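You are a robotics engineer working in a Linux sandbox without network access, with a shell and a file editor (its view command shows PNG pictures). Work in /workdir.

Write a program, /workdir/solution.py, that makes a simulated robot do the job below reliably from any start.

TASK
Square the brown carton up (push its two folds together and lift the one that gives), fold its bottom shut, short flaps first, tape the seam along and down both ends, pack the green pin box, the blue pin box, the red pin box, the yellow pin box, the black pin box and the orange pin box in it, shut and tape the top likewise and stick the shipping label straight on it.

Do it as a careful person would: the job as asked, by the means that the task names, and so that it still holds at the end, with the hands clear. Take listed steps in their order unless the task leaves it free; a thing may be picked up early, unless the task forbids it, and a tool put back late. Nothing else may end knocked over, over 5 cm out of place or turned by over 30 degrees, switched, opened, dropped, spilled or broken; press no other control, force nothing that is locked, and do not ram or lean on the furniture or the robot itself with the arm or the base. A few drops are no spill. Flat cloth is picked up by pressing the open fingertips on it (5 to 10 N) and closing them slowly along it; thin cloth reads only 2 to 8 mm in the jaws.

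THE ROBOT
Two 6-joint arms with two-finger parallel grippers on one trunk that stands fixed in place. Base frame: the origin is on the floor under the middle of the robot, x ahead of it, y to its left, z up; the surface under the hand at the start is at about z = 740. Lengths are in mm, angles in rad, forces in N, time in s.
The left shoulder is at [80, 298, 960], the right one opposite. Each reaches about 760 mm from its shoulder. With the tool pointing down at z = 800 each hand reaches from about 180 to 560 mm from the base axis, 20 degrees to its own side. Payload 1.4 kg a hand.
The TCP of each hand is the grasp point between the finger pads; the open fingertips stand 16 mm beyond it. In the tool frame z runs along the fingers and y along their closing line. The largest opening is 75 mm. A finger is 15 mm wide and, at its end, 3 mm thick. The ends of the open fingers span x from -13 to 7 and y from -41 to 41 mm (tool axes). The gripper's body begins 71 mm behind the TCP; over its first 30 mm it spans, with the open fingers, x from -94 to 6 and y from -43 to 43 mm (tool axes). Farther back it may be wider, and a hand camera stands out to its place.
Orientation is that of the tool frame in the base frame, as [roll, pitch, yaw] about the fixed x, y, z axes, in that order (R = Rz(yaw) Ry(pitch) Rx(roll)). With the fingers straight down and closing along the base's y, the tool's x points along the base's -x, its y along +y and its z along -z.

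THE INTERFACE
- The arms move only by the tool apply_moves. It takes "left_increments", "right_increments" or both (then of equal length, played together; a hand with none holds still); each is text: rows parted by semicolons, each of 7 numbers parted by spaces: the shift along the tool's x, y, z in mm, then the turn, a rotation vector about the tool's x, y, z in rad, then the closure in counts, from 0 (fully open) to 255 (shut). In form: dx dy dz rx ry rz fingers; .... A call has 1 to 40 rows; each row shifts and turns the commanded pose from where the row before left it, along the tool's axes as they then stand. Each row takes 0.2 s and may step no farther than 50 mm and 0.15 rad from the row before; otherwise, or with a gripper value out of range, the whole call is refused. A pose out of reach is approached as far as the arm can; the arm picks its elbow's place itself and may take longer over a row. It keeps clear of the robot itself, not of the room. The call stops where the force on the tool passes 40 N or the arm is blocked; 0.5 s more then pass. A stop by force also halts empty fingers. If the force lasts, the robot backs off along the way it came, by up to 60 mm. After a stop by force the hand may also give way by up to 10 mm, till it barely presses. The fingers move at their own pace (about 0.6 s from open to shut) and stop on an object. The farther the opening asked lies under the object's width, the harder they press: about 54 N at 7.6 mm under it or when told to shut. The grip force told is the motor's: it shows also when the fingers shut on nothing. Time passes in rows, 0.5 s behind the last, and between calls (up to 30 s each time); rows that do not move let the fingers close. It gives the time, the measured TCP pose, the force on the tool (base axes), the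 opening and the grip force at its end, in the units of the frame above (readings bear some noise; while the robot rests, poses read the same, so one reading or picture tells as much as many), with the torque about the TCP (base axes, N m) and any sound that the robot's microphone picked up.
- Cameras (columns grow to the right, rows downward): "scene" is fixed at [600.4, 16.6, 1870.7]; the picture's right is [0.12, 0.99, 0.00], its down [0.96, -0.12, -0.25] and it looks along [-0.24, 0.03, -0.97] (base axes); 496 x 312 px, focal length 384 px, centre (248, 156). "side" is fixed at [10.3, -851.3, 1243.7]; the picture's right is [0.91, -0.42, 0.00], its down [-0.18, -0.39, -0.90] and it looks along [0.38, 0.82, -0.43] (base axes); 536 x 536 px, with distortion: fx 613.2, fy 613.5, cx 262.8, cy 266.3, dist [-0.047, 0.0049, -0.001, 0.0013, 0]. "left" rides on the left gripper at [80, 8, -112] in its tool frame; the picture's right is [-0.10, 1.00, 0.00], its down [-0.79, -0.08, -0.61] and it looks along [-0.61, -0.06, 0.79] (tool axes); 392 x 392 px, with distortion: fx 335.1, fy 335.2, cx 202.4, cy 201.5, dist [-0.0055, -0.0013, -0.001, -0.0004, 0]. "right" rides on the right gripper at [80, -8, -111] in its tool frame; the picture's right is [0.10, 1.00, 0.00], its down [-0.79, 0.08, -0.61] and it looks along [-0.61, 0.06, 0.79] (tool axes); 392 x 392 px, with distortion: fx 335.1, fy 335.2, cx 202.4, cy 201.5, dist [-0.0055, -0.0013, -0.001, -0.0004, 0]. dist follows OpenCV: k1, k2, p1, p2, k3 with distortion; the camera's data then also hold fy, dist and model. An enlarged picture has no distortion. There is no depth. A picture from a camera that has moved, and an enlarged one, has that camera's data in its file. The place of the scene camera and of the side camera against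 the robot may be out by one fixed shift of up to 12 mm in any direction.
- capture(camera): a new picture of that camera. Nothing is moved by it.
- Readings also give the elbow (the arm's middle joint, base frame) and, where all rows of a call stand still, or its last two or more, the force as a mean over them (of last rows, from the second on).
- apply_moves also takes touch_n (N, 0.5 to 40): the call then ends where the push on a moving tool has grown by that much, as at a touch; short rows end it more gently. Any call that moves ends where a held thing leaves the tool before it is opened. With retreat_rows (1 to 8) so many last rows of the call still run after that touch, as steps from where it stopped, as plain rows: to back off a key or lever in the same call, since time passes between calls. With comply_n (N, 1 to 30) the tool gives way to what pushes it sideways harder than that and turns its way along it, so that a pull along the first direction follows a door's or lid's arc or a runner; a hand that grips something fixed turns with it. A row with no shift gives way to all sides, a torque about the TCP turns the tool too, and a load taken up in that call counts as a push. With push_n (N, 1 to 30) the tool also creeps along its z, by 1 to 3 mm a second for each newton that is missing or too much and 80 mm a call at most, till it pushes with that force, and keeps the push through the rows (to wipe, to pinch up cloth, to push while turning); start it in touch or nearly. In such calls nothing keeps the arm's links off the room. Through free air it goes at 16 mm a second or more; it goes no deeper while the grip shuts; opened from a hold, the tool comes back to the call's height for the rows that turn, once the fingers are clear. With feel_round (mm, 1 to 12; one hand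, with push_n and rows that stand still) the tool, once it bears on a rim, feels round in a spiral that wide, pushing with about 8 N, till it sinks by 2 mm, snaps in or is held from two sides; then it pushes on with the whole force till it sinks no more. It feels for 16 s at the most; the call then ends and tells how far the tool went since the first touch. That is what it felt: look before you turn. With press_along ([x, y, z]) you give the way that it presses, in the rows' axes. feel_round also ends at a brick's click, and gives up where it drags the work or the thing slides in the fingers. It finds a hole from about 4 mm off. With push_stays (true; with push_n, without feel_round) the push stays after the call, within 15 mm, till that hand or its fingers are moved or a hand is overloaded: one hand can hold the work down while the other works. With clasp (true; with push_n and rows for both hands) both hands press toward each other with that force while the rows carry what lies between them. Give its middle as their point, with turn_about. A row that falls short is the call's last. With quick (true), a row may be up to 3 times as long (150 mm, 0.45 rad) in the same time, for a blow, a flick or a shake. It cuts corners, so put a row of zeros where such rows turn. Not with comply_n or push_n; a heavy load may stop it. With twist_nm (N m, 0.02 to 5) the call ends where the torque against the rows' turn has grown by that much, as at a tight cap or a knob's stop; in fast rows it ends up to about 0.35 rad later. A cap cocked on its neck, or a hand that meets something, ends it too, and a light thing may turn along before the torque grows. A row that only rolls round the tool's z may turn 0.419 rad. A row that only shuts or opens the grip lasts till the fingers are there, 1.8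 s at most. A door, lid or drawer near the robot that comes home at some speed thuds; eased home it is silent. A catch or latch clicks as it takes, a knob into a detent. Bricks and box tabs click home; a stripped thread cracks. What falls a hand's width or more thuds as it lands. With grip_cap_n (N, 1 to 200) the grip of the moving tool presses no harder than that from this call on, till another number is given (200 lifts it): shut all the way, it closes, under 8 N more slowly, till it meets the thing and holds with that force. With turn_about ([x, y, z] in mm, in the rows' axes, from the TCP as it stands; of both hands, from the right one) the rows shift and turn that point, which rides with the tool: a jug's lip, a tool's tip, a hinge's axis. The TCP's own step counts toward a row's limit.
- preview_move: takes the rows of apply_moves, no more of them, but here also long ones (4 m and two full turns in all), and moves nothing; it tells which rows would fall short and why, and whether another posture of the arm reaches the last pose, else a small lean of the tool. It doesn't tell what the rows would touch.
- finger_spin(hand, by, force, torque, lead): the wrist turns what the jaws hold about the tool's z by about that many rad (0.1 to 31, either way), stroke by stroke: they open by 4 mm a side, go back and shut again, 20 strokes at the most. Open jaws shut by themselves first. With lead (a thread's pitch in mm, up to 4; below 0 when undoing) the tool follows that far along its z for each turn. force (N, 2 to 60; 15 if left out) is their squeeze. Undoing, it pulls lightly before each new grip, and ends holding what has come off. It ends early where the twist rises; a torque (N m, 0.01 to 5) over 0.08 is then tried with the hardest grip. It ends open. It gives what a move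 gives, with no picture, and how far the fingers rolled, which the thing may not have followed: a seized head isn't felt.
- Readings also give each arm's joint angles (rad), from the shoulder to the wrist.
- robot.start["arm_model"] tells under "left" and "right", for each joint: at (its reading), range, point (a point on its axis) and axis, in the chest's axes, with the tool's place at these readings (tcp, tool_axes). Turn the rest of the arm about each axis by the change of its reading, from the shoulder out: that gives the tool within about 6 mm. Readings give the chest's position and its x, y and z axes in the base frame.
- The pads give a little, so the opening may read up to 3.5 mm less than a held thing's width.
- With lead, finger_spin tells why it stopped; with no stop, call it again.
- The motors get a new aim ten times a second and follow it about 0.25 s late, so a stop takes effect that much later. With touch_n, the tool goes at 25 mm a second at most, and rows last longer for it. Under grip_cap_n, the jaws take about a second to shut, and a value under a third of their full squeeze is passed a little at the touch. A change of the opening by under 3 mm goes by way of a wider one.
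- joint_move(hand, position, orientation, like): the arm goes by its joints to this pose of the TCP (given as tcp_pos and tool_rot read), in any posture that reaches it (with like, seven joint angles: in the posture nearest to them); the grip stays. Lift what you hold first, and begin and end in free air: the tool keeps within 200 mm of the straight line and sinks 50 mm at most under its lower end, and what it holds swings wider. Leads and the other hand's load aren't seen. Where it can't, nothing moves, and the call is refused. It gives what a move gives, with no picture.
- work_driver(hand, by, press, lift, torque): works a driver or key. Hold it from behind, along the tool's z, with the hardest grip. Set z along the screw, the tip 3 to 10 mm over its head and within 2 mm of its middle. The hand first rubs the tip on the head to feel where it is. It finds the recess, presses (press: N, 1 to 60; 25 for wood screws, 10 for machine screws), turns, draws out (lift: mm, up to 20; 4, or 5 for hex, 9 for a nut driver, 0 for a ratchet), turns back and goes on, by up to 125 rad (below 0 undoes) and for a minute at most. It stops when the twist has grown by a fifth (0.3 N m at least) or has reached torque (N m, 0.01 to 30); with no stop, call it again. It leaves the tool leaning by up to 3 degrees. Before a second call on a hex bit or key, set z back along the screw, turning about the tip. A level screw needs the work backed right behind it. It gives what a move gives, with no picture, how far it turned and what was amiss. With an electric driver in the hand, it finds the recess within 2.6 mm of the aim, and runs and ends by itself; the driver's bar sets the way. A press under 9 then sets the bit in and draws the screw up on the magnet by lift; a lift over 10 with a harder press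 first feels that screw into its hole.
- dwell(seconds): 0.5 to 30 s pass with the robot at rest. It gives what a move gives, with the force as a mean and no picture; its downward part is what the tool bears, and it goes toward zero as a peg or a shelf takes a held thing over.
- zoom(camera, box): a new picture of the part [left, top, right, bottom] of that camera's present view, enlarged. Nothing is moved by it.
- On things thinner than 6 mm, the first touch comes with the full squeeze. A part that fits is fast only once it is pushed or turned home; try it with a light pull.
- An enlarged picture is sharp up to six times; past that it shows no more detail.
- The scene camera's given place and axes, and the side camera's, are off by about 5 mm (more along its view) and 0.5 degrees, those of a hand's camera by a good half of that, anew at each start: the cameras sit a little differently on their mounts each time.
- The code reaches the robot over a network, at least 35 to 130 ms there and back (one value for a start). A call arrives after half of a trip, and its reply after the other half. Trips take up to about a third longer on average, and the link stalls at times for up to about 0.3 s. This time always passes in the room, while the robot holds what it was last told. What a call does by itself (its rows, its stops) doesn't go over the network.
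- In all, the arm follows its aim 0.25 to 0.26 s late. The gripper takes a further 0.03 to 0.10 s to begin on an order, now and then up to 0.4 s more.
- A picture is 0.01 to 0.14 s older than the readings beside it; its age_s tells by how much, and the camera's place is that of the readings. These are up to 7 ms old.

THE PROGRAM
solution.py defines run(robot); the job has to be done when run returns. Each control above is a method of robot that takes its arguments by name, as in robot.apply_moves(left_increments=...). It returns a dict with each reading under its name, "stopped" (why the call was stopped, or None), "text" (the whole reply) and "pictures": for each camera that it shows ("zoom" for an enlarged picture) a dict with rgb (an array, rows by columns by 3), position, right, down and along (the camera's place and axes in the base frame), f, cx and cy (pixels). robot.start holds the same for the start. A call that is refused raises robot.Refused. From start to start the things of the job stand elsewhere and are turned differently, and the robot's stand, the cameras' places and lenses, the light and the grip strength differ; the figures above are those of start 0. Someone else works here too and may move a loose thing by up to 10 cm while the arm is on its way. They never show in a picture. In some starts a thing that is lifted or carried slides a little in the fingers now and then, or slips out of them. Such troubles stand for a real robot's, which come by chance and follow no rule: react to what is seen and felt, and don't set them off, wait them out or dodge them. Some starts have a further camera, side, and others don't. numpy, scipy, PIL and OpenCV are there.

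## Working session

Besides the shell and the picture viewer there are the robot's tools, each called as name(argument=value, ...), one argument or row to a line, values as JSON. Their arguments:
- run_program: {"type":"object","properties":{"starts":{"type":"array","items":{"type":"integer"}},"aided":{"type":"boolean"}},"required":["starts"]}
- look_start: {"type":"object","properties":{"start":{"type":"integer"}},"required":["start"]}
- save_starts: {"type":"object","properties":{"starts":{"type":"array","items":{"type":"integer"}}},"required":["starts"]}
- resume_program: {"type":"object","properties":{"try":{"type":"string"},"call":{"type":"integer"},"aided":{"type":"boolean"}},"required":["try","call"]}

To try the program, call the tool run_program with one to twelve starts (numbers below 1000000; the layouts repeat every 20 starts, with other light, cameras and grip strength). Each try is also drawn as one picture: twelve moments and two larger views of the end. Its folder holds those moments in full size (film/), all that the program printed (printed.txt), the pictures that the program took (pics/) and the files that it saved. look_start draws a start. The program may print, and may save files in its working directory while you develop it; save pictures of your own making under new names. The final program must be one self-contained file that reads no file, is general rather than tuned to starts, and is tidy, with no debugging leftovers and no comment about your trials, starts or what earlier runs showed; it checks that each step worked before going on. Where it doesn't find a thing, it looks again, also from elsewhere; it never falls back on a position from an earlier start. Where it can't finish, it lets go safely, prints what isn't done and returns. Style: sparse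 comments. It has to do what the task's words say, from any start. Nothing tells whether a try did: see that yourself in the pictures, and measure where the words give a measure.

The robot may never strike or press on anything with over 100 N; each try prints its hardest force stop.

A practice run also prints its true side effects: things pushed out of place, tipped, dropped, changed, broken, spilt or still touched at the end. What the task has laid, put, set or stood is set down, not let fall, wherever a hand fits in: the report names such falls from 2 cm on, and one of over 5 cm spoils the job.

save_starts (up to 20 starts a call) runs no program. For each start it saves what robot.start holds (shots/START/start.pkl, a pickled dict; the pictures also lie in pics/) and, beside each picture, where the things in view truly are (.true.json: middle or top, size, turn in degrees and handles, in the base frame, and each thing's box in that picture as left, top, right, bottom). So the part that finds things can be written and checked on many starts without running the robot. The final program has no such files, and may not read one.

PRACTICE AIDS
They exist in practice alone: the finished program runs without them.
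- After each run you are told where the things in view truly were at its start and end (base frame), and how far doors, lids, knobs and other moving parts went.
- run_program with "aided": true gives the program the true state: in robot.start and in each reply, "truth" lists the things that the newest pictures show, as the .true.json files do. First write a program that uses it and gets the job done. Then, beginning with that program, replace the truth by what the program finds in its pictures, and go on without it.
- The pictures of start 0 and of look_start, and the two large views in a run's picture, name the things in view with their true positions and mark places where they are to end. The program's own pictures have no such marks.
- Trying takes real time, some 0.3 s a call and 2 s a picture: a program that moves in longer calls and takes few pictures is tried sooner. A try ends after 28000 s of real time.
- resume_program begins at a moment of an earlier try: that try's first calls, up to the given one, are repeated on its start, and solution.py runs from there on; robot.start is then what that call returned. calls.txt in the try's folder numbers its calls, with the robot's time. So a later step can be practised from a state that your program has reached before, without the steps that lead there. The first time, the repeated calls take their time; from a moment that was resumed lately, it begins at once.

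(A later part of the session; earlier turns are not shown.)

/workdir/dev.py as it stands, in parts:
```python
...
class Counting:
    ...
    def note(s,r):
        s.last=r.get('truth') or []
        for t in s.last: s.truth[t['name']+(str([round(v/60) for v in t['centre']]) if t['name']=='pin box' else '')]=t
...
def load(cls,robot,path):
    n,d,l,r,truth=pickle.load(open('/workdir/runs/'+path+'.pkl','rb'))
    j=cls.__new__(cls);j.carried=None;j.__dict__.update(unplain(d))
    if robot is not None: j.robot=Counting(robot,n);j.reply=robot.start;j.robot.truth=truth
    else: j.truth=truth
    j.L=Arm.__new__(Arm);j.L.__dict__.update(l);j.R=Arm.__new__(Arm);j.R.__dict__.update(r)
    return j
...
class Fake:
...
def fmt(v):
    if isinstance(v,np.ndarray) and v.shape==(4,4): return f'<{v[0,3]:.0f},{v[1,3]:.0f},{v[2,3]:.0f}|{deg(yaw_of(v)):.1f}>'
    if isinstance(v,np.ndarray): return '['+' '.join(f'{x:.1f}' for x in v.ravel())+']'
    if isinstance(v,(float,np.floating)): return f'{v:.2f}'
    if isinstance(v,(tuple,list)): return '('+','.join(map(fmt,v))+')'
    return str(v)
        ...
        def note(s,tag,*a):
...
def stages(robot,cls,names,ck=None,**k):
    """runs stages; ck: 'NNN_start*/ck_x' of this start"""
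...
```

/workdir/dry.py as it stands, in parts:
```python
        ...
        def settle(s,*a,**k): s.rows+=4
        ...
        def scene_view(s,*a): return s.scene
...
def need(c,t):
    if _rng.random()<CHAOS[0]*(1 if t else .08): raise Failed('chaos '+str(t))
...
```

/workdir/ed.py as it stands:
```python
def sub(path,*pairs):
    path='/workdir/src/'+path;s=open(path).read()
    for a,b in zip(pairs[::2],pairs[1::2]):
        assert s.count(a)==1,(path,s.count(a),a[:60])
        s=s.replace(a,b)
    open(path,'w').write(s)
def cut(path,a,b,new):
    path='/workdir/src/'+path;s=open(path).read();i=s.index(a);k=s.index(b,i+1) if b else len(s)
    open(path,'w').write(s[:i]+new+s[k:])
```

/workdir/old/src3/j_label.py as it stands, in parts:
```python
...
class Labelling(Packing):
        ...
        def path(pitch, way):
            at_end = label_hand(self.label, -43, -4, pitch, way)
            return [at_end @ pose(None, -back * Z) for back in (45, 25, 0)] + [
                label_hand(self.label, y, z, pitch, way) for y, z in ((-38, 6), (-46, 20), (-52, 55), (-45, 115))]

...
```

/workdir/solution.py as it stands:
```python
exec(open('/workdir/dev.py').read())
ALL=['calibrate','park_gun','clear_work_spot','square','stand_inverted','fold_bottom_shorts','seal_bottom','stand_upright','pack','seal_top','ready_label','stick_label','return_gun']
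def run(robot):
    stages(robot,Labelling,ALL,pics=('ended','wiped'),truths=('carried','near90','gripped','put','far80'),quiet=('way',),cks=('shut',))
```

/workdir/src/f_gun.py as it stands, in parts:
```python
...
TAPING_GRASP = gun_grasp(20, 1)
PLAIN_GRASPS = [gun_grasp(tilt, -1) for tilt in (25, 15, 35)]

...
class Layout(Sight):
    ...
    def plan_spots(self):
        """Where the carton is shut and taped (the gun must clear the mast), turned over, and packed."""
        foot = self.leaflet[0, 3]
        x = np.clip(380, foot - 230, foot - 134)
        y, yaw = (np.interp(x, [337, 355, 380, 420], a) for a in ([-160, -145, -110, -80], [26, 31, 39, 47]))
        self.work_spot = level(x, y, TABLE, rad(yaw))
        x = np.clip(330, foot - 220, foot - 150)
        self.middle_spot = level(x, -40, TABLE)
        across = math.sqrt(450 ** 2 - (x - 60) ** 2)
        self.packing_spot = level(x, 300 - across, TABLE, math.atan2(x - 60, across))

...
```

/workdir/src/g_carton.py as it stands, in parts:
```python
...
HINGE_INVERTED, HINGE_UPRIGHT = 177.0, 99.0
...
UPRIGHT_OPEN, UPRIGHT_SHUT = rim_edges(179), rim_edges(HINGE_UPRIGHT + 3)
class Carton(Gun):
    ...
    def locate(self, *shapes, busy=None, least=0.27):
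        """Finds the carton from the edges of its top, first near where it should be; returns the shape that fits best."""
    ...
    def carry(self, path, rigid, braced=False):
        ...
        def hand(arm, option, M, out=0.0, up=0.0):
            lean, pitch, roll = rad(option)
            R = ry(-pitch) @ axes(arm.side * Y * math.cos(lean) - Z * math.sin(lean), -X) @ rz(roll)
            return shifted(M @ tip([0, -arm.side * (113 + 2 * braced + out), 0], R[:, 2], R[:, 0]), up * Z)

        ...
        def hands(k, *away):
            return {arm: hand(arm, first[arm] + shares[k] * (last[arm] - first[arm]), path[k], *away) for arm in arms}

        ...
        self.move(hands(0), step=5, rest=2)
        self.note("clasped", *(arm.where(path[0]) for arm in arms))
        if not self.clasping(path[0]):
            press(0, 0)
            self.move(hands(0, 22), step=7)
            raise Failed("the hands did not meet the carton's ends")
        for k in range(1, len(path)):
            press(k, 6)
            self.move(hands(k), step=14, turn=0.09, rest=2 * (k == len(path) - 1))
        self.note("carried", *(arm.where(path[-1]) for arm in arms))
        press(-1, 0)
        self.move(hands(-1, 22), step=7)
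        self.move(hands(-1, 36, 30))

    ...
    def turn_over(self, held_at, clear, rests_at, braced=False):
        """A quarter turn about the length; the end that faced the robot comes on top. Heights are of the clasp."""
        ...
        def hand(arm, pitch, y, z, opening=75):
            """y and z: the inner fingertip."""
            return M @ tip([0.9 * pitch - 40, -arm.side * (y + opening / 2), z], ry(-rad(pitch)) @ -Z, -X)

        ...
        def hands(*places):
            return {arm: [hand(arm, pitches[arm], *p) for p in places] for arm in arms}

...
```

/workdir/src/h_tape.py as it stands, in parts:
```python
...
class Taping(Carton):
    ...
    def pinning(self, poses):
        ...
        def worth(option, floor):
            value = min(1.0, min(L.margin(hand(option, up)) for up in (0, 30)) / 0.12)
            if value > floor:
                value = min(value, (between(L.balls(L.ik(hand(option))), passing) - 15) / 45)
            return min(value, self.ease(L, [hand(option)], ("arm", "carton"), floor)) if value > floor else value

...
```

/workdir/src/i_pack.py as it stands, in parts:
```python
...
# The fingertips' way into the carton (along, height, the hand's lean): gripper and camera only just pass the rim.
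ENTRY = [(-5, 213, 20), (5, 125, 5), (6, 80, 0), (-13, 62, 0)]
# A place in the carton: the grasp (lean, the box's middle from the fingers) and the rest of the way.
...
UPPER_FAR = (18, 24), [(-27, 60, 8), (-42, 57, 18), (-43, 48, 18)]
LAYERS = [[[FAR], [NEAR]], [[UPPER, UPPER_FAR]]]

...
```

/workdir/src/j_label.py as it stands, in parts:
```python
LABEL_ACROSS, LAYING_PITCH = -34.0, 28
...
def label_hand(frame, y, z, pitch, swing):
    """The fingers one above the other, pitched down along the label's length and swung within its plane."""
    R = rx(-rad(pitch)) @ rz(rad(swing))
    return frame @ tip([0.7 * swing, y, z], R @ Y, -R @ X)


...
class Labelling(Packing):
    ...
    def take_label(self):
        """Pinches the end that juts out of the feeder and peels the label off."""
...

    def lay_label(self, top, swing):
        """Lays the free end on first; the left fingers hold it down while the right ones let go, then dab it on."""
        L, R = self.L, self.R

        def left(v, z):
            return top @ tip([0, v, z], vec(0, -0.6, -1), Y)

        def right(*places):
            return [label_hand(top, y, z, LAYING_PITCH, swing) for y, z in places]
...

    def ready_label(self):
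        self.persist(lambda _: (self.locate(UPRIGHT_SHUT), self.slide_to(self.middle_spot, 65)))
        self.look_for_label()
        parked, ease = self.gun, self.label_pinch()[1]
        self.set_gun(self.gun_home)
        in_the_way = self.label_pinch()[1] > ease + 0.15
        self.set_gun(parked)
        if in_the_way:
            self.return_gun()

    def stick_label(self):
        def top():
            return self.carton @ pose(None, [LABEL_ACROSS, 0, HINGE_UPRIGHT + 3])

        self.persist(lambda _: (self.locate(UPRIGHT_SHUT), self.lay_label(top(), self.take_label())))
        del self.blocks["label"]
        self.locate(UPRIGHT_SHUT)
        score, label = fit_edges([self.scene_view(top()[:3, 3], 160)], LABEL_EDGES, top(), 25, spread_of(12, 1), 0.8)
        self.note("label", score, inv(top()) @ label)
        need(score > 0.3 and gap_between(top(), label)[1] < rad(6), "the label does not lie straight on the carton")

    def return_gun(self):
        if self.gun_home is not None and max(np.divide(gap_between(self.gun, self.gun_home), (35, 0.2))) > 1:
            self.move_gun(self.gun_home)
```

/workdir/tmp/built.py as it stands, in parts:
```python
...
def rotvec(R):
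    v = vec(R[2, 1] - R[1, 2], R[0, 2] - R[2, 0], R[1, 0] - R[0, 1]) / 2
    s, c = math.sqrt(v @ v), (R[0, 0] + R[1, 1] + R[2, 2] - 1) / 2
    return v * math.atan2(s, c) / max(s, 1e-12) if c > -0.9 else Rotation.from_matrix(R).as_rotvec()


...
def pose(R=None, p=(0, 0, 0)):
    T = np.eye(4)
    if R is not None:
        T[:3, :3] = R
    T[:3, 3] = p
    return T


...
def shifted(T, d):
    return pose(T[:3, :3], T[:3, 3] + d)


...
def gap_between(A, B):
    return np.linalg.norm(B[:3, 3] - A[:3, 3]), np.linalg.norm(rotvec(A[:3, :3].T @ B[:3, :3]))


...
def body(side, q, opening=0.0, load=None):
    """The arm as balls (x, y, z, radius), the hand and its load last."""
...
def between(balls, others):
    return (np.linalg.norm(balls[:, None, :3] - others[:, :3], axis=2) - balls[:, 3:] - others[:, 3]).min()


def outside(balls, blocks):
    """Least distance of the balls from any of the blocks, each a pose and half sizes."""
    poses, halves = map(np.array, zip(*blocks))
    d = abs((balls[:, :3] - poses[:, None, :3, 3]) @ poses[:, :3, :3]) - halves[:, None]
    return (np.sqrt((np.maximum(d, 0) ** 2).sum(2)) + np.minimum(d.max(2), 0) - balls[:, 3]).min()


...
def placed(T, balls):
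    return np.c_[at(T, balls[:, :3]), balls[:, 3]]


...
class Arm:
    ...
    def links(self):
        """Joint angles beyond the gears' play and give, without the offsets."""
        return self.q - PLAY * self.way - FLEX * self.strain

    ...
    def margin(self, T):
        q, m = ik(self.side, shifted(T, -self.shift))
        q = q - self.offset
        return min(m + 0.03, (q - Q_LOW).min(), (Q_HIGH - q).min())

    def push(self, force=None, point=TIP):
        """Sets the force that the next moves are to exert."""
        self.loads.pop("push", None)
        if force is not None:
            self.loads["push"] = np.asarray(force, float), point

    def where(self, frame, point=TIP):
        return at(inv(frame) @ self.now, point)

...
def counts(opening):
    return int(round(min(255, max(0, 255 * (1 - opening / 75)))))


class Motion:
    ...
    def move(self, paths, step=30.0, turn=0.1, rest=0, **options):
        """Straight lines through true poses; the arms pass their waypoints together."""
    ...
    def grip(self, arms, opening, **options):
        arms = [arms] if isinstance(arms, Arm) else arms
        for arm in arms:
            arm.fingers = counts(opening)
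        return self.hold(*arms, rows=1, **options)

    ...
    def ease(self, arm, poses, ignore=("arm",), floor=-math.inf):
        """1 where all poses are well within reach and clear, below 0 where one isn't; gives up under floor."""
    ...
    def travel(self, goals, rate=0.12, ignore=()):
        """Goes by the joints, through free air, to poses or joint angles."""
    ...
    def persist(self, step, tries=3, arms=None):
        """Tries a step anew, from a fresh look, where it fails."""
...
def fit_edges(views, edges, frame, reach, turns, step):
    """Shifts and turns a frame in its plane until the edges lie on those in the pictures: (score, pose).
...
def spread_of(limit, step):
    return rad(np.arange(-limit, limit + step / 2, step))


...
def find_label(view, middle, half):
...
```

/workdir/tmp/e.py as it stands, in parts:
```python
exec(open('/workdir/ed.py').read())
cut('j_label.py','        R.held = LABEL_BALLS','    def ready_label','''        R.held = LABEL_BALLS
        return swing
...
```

```bash
cd /workdir; python3 - <<'E'
from ed import *
cut('i_pack.py',"ENTRY = [","LAYERS =","""ENTRY = [(-5, 213, 20), (5, 125, 5), (6, 80, 0)]
# A place in the carton: the grasp (lean, the box's middle from the fingers) and the rest of the way.
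FAR = (18, -24), [(-13, 62, 0), (-24, 48, 8), (-39, 32, 18), (-41, 18, 18)]
NEAR = (-8, 26), [(10, 58, -8), (11, 17, -8)]
UPPER = (0, 0), [(-12, 62, 0), (-9, 48, 0)]
UPPER_FAR = (18, 24), [(-13, 66, 0), (-25, 60, 8), (-39, 57, 18), (-40, 48, 18)]
""")
sub('f_gun.py',"450 ** 2","438 ** 2")
E
sed -n 1,16p src/i_pack.py; for k in 15 12 17 18; do echo == $k; awk '/CHECKPOINT seal_top/{f=1} f' runs/053_start$k/log.txt | sed -E 's/ box\[.*//' | cut -c1-170 | head -22; done; sed -n 748,768p runs/053_start15/calls.txt | tr '\n' ';'; cat tmp/bt.txt | cut -c1-250
```

```text
BOX_WIDTH, BOX_WEIGHT = 43.0, 2.3
BOX_BALLS = np.array([[-18, 0, -15, 24], [18, 0, -15, 24]], float)
# The fingertips' way into the carton (along, height, the hand's lean): gripper and camera only just pass the rim.
ENTRY = [(-5, 213, 20), (5, 125, 5), (6, 80, 0)]
# A place in the carton: the grasp (lean, the box's middle from the fingers) and the rest of the way.
FAR = (18, -24), [(-13, 62, 0), (-24, 48, 8), (-39, 32, 18), (-41, 18, 18)]
NEAR = (-8, 26), [(10, 58, -8), (11, 17, -8)]
UPPER = (0, 0), [(-12, 62, 0), (-9, 48, 0)]
UPPER_FAR = (18, 24), [(-13, 66, 0), (-25, 60, 8), (-39, 57, 18), (-40, 48, 18)]
LAYERS = [[[FAR], [NEAR]], [[UPPER, UPPER_FAR]]]


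def box_grasp(lean, offset, sideways=0.0):
    """The tool in the frame of a box's lid; the camera is toward that frame's x."""
== 15
CHECKPOINT seal_top call 708 t 1123.7
1129s #710 locate 0 (0.32) <353,-145,740|38.5> from <354,-145,740|38.2> C[417, -87, 790] yaw-52 tilt90 gun[259, -543, 769] yaw34 tilt0
1129s #710 clasp (60,5,0) 0.91 
1129s #710 clasp (60,35,0) 1.00 
1129s #710 clasp (60,5,0) 1.00 
1129s #710 clasp (60,20,0) 0.95 
1140s #715 clasped [2.4 113.3 3.2] [-3.2 -114.3 -3.7] 
1145s #720 carried [4.2 110.6 1.9] [3.6 -115.7 -4.9] C[418, -33, 790] yaw-89 tilt90
CHECKPOINT ready_label call 724 t 1151.9
1155s #726 locate 0 (0.30) <336,-41,740|0.4> from <330,-40,740|0.0> C[418, -33, 790] yaw-89 tilt90 gun[259, -543, 769] yaw34 tilt0
1155s #727 clasp 45 0 0.70 
1164s #735 at end [-0.8 -41.6 -5.7] [0.2 -0.3 0.3] 
1166s #737 pinched [-3.0 -35.5 14.6] [-1.9 1.2 2.5] 0.00 
1183s #745 lying [0.9 -35.9 13.4] [-0.6 1.9 0.4] 
1200s #755 pressed [-2.0 8.6 3.3] 
1208s #758 freed 
   STOP 766 stopped in row 2 (left hand): the force on the tool passed its limit a [0.2, -0.1, 0.1] [-0.2, 0.0, 0.8]
1218s #768 failed stopped in row 2 (left hand): the force on the tool passed its limit at 40 N (the readings C[418, -34, 790] yaw-89 tilt90
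1233s #774 locate 0 (0.30) <336,-41,740|0.6> from <336,-41,740|0.4> C[418, -34, 790] yaw-89 tilt90 gun[259, -543, 769] yaw34 tilt0
1243s #785 failed the label was not found C[418, -34, 790] yaw-89 tilt90 gun[259, -543, 769] yaw34 tilt0
1252s #789 locate 0 (0.30) <336,-41,740|0.8> from <336,-41,740|0.6> C[418, -34, 790] yaw-89 tilt90 gun[259, -543, 769] yaw34 tilt0
1263s #800 failed the label was not found C[418, -34, 790] yaw-89 tilt90 gun[259, -543, 769] yaw34 tilt0
== 12
CHECKPOINT seal_top call 612 t 1061.0
1067s #614 locate 0 (0.39) <369,-111,740|44.4> from <374,-115,740|44.3> C[432, -50, 790] yaw-46 tilt90
1067s #614 clasp (60,10,0) 0.93 
1067s #614 clasp (60,30,0) 0.98 
1067s #614 clasp (60,10,0) 1.00 
1067s #614 clasp (60,20,0) 0.97 
1079s #620 clasped [-4.3 110.5 5.9] [-1.5 -117.6 -3.5] 
1085s #625 carried [-9.9 107.2 2.6] [15.3 -119.9 -2.0] C[419, -29, 790] yaw-85 tilt90
CHECKPOINT ready_label call 629 t 1091.2
1095s #631 locate 0 (0.40) <334,-41,740|5.0> from <330,-40,740|0.0> C[418, -29, 790] yaw-86 tilt90
1095s #632 clasp 45 0 0.70 
1102s #637 at end [-0.6 -42.4 -4.2] [0.1 0.3 1.1] 
1104s #639 pinched [-6.6 -34.8 17.2] [-4.7 0.2 5.3] 0.00 
1119s #647 lying [1.5 -36.4 12.8] [-0.0 2.8 0.7] 
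1136s #655 pressed [-2.0 9.9 3.3] 
1143s #658 freed 
1155s #668 wiped C[418, -31, 790] yaw-86 tilt90
1163s #670 locate 0 (0.39) <333,-42,740|4.8> from <334,-41,740|5.0> C[418, -31, 790] yaw-86 tilt90
1163s #671 label 0.69 <9,3,0|-1.2> 
CHECKPOINT stick_label call 671 t 1162.8
1171s #677 above 0.89 False 
1182s #685 above 0.88 False 
== 17
CHECKPOINT seal_top call 632 t 1023.9
1027s #634 locate 0 (0.36) <432,-69,740|52.3> from <429,-66,740|52.1> C[479, 6, 790] yaw-37 tilt90 gun[379, -390, 769] yaw44 tilt0
1027s #634 clasp (60,15,0) 0.94 
1027s #634 clasp (68,35,0) 0.96 
1027s #634 clasp (60,15,0) 1.00 
1027s #634 clasp (68,35,0) 1.00 
1040s #640 clasped [-0.7 114.6 2.8] [-1.1 -111.8 1.6] 
1045s #645 carried [-13.2 111.3 -3.0] [4.9 -113.8 3.9] C[508, -21, 790] yaw-84 tilt90
CHECKPOINT ready_label call 649 t 1051.7
1056s #651 locate 0 (0.33) <426,-41,740|5.5> from <431,-40,740|0.0> C[508, -21, 790] yaw-84 tilt90 gun[379, -390, 769] yaw44 tilt0
1056s #652 clasp 45 0 0.70 
1065s #659 at end [1.2 -41.2 -3.0] [0.3 0.8 1.3] 
1067s #661 pinched [-0.7 -35.1 15.1] [-2.6 0.9 2.0] 0.20 
1082s #667 lying [-2.1 -30.0 11.6] [0.1 2.1 0.9] 
1097s #675 pressed [1.8 8.3 2.2] 
1104s #678 freed 
1116s #688 wiped C[507, -22, 790] yaw-85 tilt90
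1123s #690 locate 0 (0.35) <425,-37,740|5.2> from <426,-41,740|5.5> C[507, -22, 790] yaw-85 tilt90 gun[379, -390, 769] yaw44 tilt0
1123s #691 label 0.64 <-1,6,0|-0.3> 
CHECKPOINT stick_label call 691 t 1123.0
1131s #696 above 1.00 True 
1153s #712 gun 3.26 0.09 
== 18
CHECKPOINT seal_top call 642 t 1070.8
1078s #644 locate 0 (0.38) <382,-103,740|45.3> from <384,-105,740|44.9> C[448, -43, 790] yaw-45 tilt90
1078s #644 clasp (60,15,0) 0.94 
1078s #644 clasp (60,35,0) 1.00 
1078s #644 clasp (60,15,0) 1.00 
1078s #644 clasp (60,35,0) 1.00 
1089s #648 clasped [-0.8 113.9 2.5] [-3.5 -115.3 -5.6] 
1095s #653 carried [-6.6 111.7 0.1] [2.4 -115.4 -3.3] C[459, -35, 790] yaw-88 tilt90
CHECKPOINT ready_label call 657 t 1100.4
1105s #659 locate 0 (0.33) <371,-40,740|2.1> from <370,-40,740|0.0> C[459, -35, 790] yaw-88 tilt90
1105s #660 clasp 45 0 0.70 
1115s #668 at end [0.1 -43.1 -6.6] [0.0 -0.3 0.1] 
1117s #670 pinched [2.3 -32.2 20.0] [-1.6 0.7 2.3] 0.00 
1135s #678 lying [0.9 -31.4 15.8] [-0.2 2.5 0.5] 
1152s #687 pressed [-2.1 6.8 2.8] 
1159s #690 freed 
1171s #700 wiped C[458, -36, 790] yaw-87 tilt90
1178s #702 locate 0 (0.32) <370,-41,740|2.4> from <371,-40,740|2.1> C[458, -36, 790] yaw-87 tilt90
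1178s #703 label 0.64 <7,13,0|-1.4> 
CHECKPOINT stick_label call 703 t 1178.4
1187s #710 above 0.80 True 
1207s #724 gun 4.77 0.76 
748 1191.5 s apply_moves;749 1192.2 s apply_moves;750 1193.8 s apply_moves;751 1195.0 s apply_moves;752 1196.5 s apply_moves;753 1197.7 s apply_moves;754 1199.2 s apply_moves;755 1200.3 s apply_moves;756 1201.6 s apply_moves;757 1206.2 s apply_moves;758 1207.5 s apply_moves;759 1209.1 s apply_moves;760 1210.2 s apply_moves;761 1211.8 s apply_moves;762 1213.0 s apply_moves;763 1214.5 s apply_moves;764 1215.7 s apply_moves;765 1217.2 s apply_moves;766 1218.1 s apply_moves;767 1218.2 s zoom;768 1218.5 s capture;0 [588.7  40.3] <380,-110,740|39.0>
   seal_bottom 166s cpu3 arms=32@end_strip:96/21,30 r:gun=-6@take_gun:110
   seal_top 184s cpu4 arms=18@shut_top:481/15,15 r:gun=-6@take_gun:110
2 [475. -18.] <341,-157,740|27.1>
   move_gun 22s cpu0 r:label=3@lay_gun:123
   seal_bottom 162s cpu4 arms=12@end_strip:103/21,30 r:label=-3@take_gun:117
   seal_top 183s cpu5 arms=18@shut_top:481/15,15 r:label=-5@lay_gun:123 r:gun=-6@lay_gun:129
4 [471.  -64.9] <337,-160,740|26.0>
   seal_bottom 162s cpu4 arms=22@end_strip:100/21,30
   seal_top 186s cpu5 r:own=0@shut_longs:506 mr=0.02@shut_longs:506/j3 arms=25@shut_top:481/15,15
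6 [ 487.4 -137.2] <353,-146,740|30.6>
   seal_bottom 168s cpu3 r:gun=-6@take_gun:110
   seal_top 184s cpu4 arms=18@shut_top:481/15,15 r:gun=-6@lay_gun:129
8 [595.   32.8] <380,-110,740|39.0>
   seal_bottom 167s cpu3 arms=32@end_strip:96/21,30 r:gun=-6@lay_gun:129
   seal_top 184s cpu3 arms=18@shut_top:481/15,15 r:gun=-6@take_gun:110
10 [487.  -98.2] <353,-147,740|30.4>
   seal_bottom 165s cpu4 r:gun=-6@take_gun:110
   seal_top 184s cpu4 arms=18@shut_top:481/15,15 r:gun=-6@lay_gun:129
12 [540.4  82.7] <380,-110,740|39.0>
   seal_bottom 167s cpu3 arms=32@end_strip:96/21,30 mr=0.05@lay_gun:122/j4 r:gun=-6@lay_gun:129
   seal_top 183s cpu4 arms=25@shut_top:481/15,15 r:gun=-6@lay_gun:129
14 [490.  -37.1] <356,-144,740|31.3>
   move_gun 22s cpu0 r:gun=3@lay_gun:129
   seal_bottom 162s cpu3 arms=27@end_strip:112/23,30
   seal_top 183s cpu5 arms=18@shut_top:481/15,15 r:gun=-6@lay_gun:129
16 [580.    4.4] <380,-110,740|39.0>
   move_gun 24s cpu0 r:gun=3@lay_gun:129 r:feeder=-3@take_gun:117
   seal_bottom 169s cpu3 arms=32@end_strip:96/21,30 r:gun=-6@take_gun:110
   seal_top 187s cpu5 arms=25@shut_top:481/15,15
18 [591.2 -87.9] <380,-110,740|39.0>
   seal_bottom 170s cpu2 arms=32@end_strip:96/21,30
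   seal_top 186s cpu3 arms=18@shut_top:481/15,15 r:gun=-6@take_gun:110
1 [583.    5.1] <380,-110,740|39.0>
   seal_bottom 166s cpu3 arms=32@end_strip:96/21,30 r:gun=-6@take_gun:110
   seal_top 184s cpu5 arms=18@shut_top:481/15,15 r:gun=-6@take_gun:110
3 [545.2  28.6] <380,-110,740|39.0>
   seal_bottom 166s cpu3 arms=32@end_strip:96/21,30 r:gun=-6@take_gun:110
   seal_top 182s cpu4 arms=25@shut_top:481/15,15 r:gun=-6@lay_gun:129 l:leaflet=-4@tape:130
5 [544.4  31.5] <380,-110,740|39.0>
   seal_bottom 166s cpu3 arms=32@end_strip:96/21,30 r:gun=-6@take_gun:110
   seal_top 182s cpu3 arms=25@shut_top:481/15,15 l:leaflet=-5@tape:130
7 [535.  -88.7] <380,-110,740|39.0>
   seal_bottom 170s cpu3 arms=32@end_strip:96/21,30 r:gun=-6@lay_gun:129
   seal_top 183s cpu4 arms=25@shut_top:481/15,15
9 [471.6  79.2] <338,-160,740|26.2>
   move_gun 26s cpu1 r:own=-1@take_gun:110 r:gun=3@lay_gun:129
   seal_bottom 164s cpu3 arms=22@end_strip:100/21,30 mr=0.03@lay_gun:122/j4 r:gun=-6@take_gun:110
   seal_top 181s cpu5 r:own=-1@shut_longs:506 mr=0.04@shut_longs:506/j3 arms=18@shut_top:481/15,15 r:gun=-6@take_gun:110
11 [580.  -43.5] <380,-110,740|39.0>
   move_gun 22s cpu0 r:wall=-14@take_gun:117
   seal_bottom 167s cpu2 arms=32@end_strip:96/21,30 r:gun=-6@take_gun:110
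   seal_top 186s cpu3 arms=25@shut_top:481/15,15
13 [520.   82.2] <380,-110,740|39.0>
   seal_bottom 166s cpu3 arms=32@end_strip:96/21,30 r:gun=-6@take_gun:110
   seal_top 186s cpu4 arms=25@shut_top:481/15,15 r:gun=-6@lay_gun:129
15 [ 491.4 -119.7] <357,-142,740|31.8>
   seal_bottom 170s cpu4 arms=27@end_strip:112/23,30
   seal_top 190s cpu6 arms=18@shut_top:481/15,15 r:gun=-6@take_gun:110
17 [651.6 -32.2] <422,-80,740|47.0>
   seal_bottom 166s cpu4 r:gun=-6@take_gun:110
   seal_top 187s cpu4 arms=18@shut_top:481/15,15 r:gun=-6@take_gun:110
19 [580.   65.9] <380,-110,740|39.0>
   seal_bottom 166s cpu3 arms=32@end_strip:96/21,30 r:gun=-6@take_gun:110
   seal_top 184s cpu4 arms=25@shut_top:481/15,15 r:gun=-6@lay_gun:129
```

```bash
cd /workdir; for k in 2 9; do sed -n 1,9p runs/053_start$k/log.txt | cut -c1-150; done; sed -n 28,42p runs/053_start2/calls.txt | tr '\n' ';'; python3 - <<'E'
exec(open('dev.py').read())
for k in (2,9,4):
    j=load(Labelling,None,f'053_start{k}/ck_park_gun');R=j.R
    for nm,G in (('home',j.gun_home),('spot',j.gun_spot)):
        for H in PLAIN_GRASPS+[TAPING_GRASP]:
            q=R.ik(G@H)-R.offset;links,hull=body(1,q)[:15],placed(fk(1,q),HULL)
            print(k,nm,fmt(G@H),round(R.margin(G@H),2),'plat',round(outside(np.vstack([links[4:],hull]),[PLATFORM])),'own',round(between(hull,links[:5])-6),'base',round(between(hull,np.array([[60,-300,900,50],[60,-300,940,50.]]))))
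E
```

```text
CHECKPOINT calibrate call 30 t 39.8
57s #36 above -0.25 True 
   TEXT 37 right hand out of reach, approached as far as the arm can: row 4 (row 4: the arm would meet the robot's body; short by 9.0 mm and 0.0 rad)
   TEXT 38 right hand out of reach, approached as far as the arm can: row 1 (row 1: the arm would meet the robot's body; short by 8.0 mm and 0.0 rad)
   TEXT 39 right hand out of reach, approached as far as the arm can: row 1 (row 1: the arm would meet the robot's body; short by 8.0 mm and 0.0 rad)
83s #55 gun 7.12 3.00 
CHECKPOINT park_gun call 55 t 82.6
CHECKPOINT clear_work_spot call 55 t 82.6
88s #57 flat 0.35 <331,59,740|3.9> C[334, 56, 742] yaw-86 tilt0 gun[170, -522, 769] yaw-5 tilt0
CHECKPOINT calibrate call 30 t 43.5
63s #36 above -0.01 True 
   TEXT 37 right hand out of reach, approached as far as the arm can: row 4 (row 4: the arm would meet the robot's body; short by 5.0 mm and 0.0 rad)
   TEXT 38 right hand out of reach, approached as far as the arm can: row 1 (row 1: the arm would meet the robot's body; short by 4.0 mm and 0.0 rad)
   TEXT 39 right hand out of reach, approached as far as the arm can: row 1 (row 1: the arm would meet the robot's body; short by 5.0 mm and 0.0 rad)
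91s #53 gun 2.31 1.00 
CHECKPOINT park_gun call 53 t 90.8
CHECKPOINT clear_work_spot call 53 t 90.8
95s #55 flat 0.29 <298,135,740|0.1> C[302, 130, 742] yaw-90 tilt0 gun[493, -442, 769] yaw74 tilt0
28 39.8 s apply_moves;29 39.9 s zoom;30 40.0 s zoom;31 52.8 s apply_moves;32 52.8 s zoom;33 55.5 s apply_moves;34 56.3 s apply_moves;35 57.1 s apply_moves;36 57.1 s zoom;37 59.4 s apply_moves;38 60.2 s apply_moves;39 61.0 s apply_moves;40 62.0 s apply_moves;41 63.5 s apply_moves;42 64.3 s joint_move;2 home <289,-338,767|176.5> 0.27 plat -15 own 86 base 57
2 home <289,-338,767|176.5> 0.44 plat 0 own 80 base 62
2 home <289,-338,767|176.5> 0.1 plat -26 own 98 base 61
2 home <293,-338,767|-3.5> -0.89 plat -1 own 72 base 68
2 spot <116,-528,767|175.0> 0.49 plat 40 own 140 base 138
2 spot <116,-528,767|175.0> 0.52 plat 41 own 146 base 140
2 spot <116,-528,767|175.0> 0.48 plat 39 own 137 base 137
2 spot <120,-529,767|-5.0> 0.5 plat 33 own 143 base 135
9 home <291,-245,767|177.1> 0.32 plat -10 own 92 base 67
9 home <291,-245,767|177.1> 0.49 plat 5 own 87 base 71
9 home <291,-245,767|177.1> 0.16 plat -21 own 105 base 70
9 home <295,-245,767|-2.9> -0.71 plat 4 own 84 base 81
9 spot <491,-487,767|-105.0> 0.19 plat 162 own 253 base 353
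9 spot <491,-487,767|-105.0> 0.27 plat 169 own 261 base 353
9 spot <491,-487,767|-105.0> 0.1 plat 150 own 239 base 353
9 spot <492,-483,767|75.0> 0.41 plat 140 own 248 base 368
4 home <336,-407,767|176.1> 0.52 plat 30 own 138 base 125
4 home <336,-407,767|176.1> 0.69 plat 44 own 138 base 132
4 home <336,-407,767|176.1> 0.36 plat 19 own 144 base 125
4 home <340,-407,767|-3.9> -0.63 plat 41 own 131 base 135
4 spot <121,-546,767|165.0> 0.56 plat 74 own 166 base 168
4 spot <121,-546,767|165.0> 0.62 plat 77 own 175 base 172
4 spot <121,-546,767|165.0> 0.52 plat 72 own 160 base 165
4 spot <124,-547,767|-15.0> 0.4 plat 54 own 159 base 159
```

```bash
cd /workdir; python3 - <<'E'
from ed import *
sub('f_gun.py',"for tilt in (25, 15, 35)]","for tilt in (25, 15, 35, 4)]")
sub('h_tape.py',"""self.ease(L, [hand(option)], ("arm", "carton"), floor)) if""","""self.ease(L, [hand(option, up) for up in (0, 34)], ("arm", "carton"), floor)) if""")
cut('j_label.py',"    def lay_label(","    def ready_label(",'''    def on_label(self, top, v, z):
        return top @ tip([0, v, z], vec(0, -0.6, -1), Y)

    def dab(self, top, *places):
        """Presses the label on with the left fingertips; wiping would drag it."""
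        L = self.L
        L.fingers = counts(40)
        if L.where(top)[2] > 20:
            self.travel({L: self.on_label(top, places[0], 50)})
            self.settle(L)
        for v in places:
            L.push()
            self.move({L: [self.on_label(top, y, z) for y, z in ((L.where(top)[1], 16), (v, 16), (v, 4))]}, step=12)
            L.push(-7 * Z)
            self.move({L: self.on_label(top, v, 2)}, rest=2)

    def lay_label(self, top, swing):
        """Lays the free end on first; the left fingers hold it down while the right ones let go."""
        R = self.R

        def right(*places):
            return [label_hand(top, y, z, LAYING_PITCH, swing) for y, z in places]

        self.travel({R: right((-20, 110))[0]})
        feeder = self.label[:3, 3]
        need(find_label(self.scene_view(feeder, 220), feeder, (100, 100)) is None, "the label stayed on its feeder")
        self.move({R: right((-18, 80))})
        self.settle(R)
        self.move({R: right((-18, 58), (-28, 36), (-36, 18), (-40, 9))}, step=5, rest=2)
        R.held = None
        self.note("lying", R.where(top), R.force)
        self.dab(top, 42, 24, 8)
        self.note("pressed", self.L.where(top))
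        self.grip(R, 10)
        self.move({R: right((-62, 10), (-90, 12), (-130, 60))}, step=6)
        self.move({R: right((-165, 115))})

    def label_on(self, top):
        score, label = fit_edges([self.scene_view(top[:3, 3], 160)], LABEL_EDGES, top, 30, spread_of(12, 1), 0.8)
        self.note("label", score, inv(top) @ label)
        return label if score > 0.42 else None

''')
cut('j_label.py',"    def stick_label(","    def return_gun(",'''    def stick_label(self):
        def place():
            self.locate(UPRIGHT_SHUT)
            return self.carton @ pose(None, [LABEL_ACROSS, 0, HINGE_UPRIGHT + 3])

        def step(attempt):
            top = place()
            lying = self.label_on(top) if attempt else None
            if lying is None:
                self.lay_label(top, self.take_label())
                self.dab(top, -6, -20, -34, -48)
            else:
                self.dab(lying, *(np.linspace(42, -46, 6) + 2 * attempt))
            self.L.push()
            self.move({self.L: shifted(self.L.aim, 45 * Z)})
            self.note("wiped")

        self.persist(step, 4)
        del self.blocks["label"]
        top = place()
        lying = self.label_on(top)
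        need(lying is not None and gap_between(top, lying)[1] < rad(6), "the label does not lie straight on the carton")

''')
sub('g_carton.py',"""            self.move(hands(k), step=14, turn=0.09, rest=2 * (k == len(path) - 1))
""","""            self.move(hands(k), step=14, turn=0.09, rest=2 * (k == len(path) - 1))
            self.note("way", k, *(arm.where(path[k]) for arm in arms), *(path[k][:3, :3].T @ arm.force for arm in arms),
                      *(deg(path[k][:3, :3].T @ rotvec(arm.now[:3, :3] @ arm.aim[:3, :3].T)) for arm in arms))
""")
E
cat > solution.py <<'E'
exec(open('/workdir/dev.py').read())
def turn(j):
    j.focus=(vec(340,0,860),270)
    j.turn_over(vec(0, -14, 82), 180, 126, braced=True)
def run(robot):
    stages(robot,Labelling,['calibrate','park_gun','clear_work_spot','square',turn],pics=('way','clasped','carried'))
E
```

```text
(no output)
```

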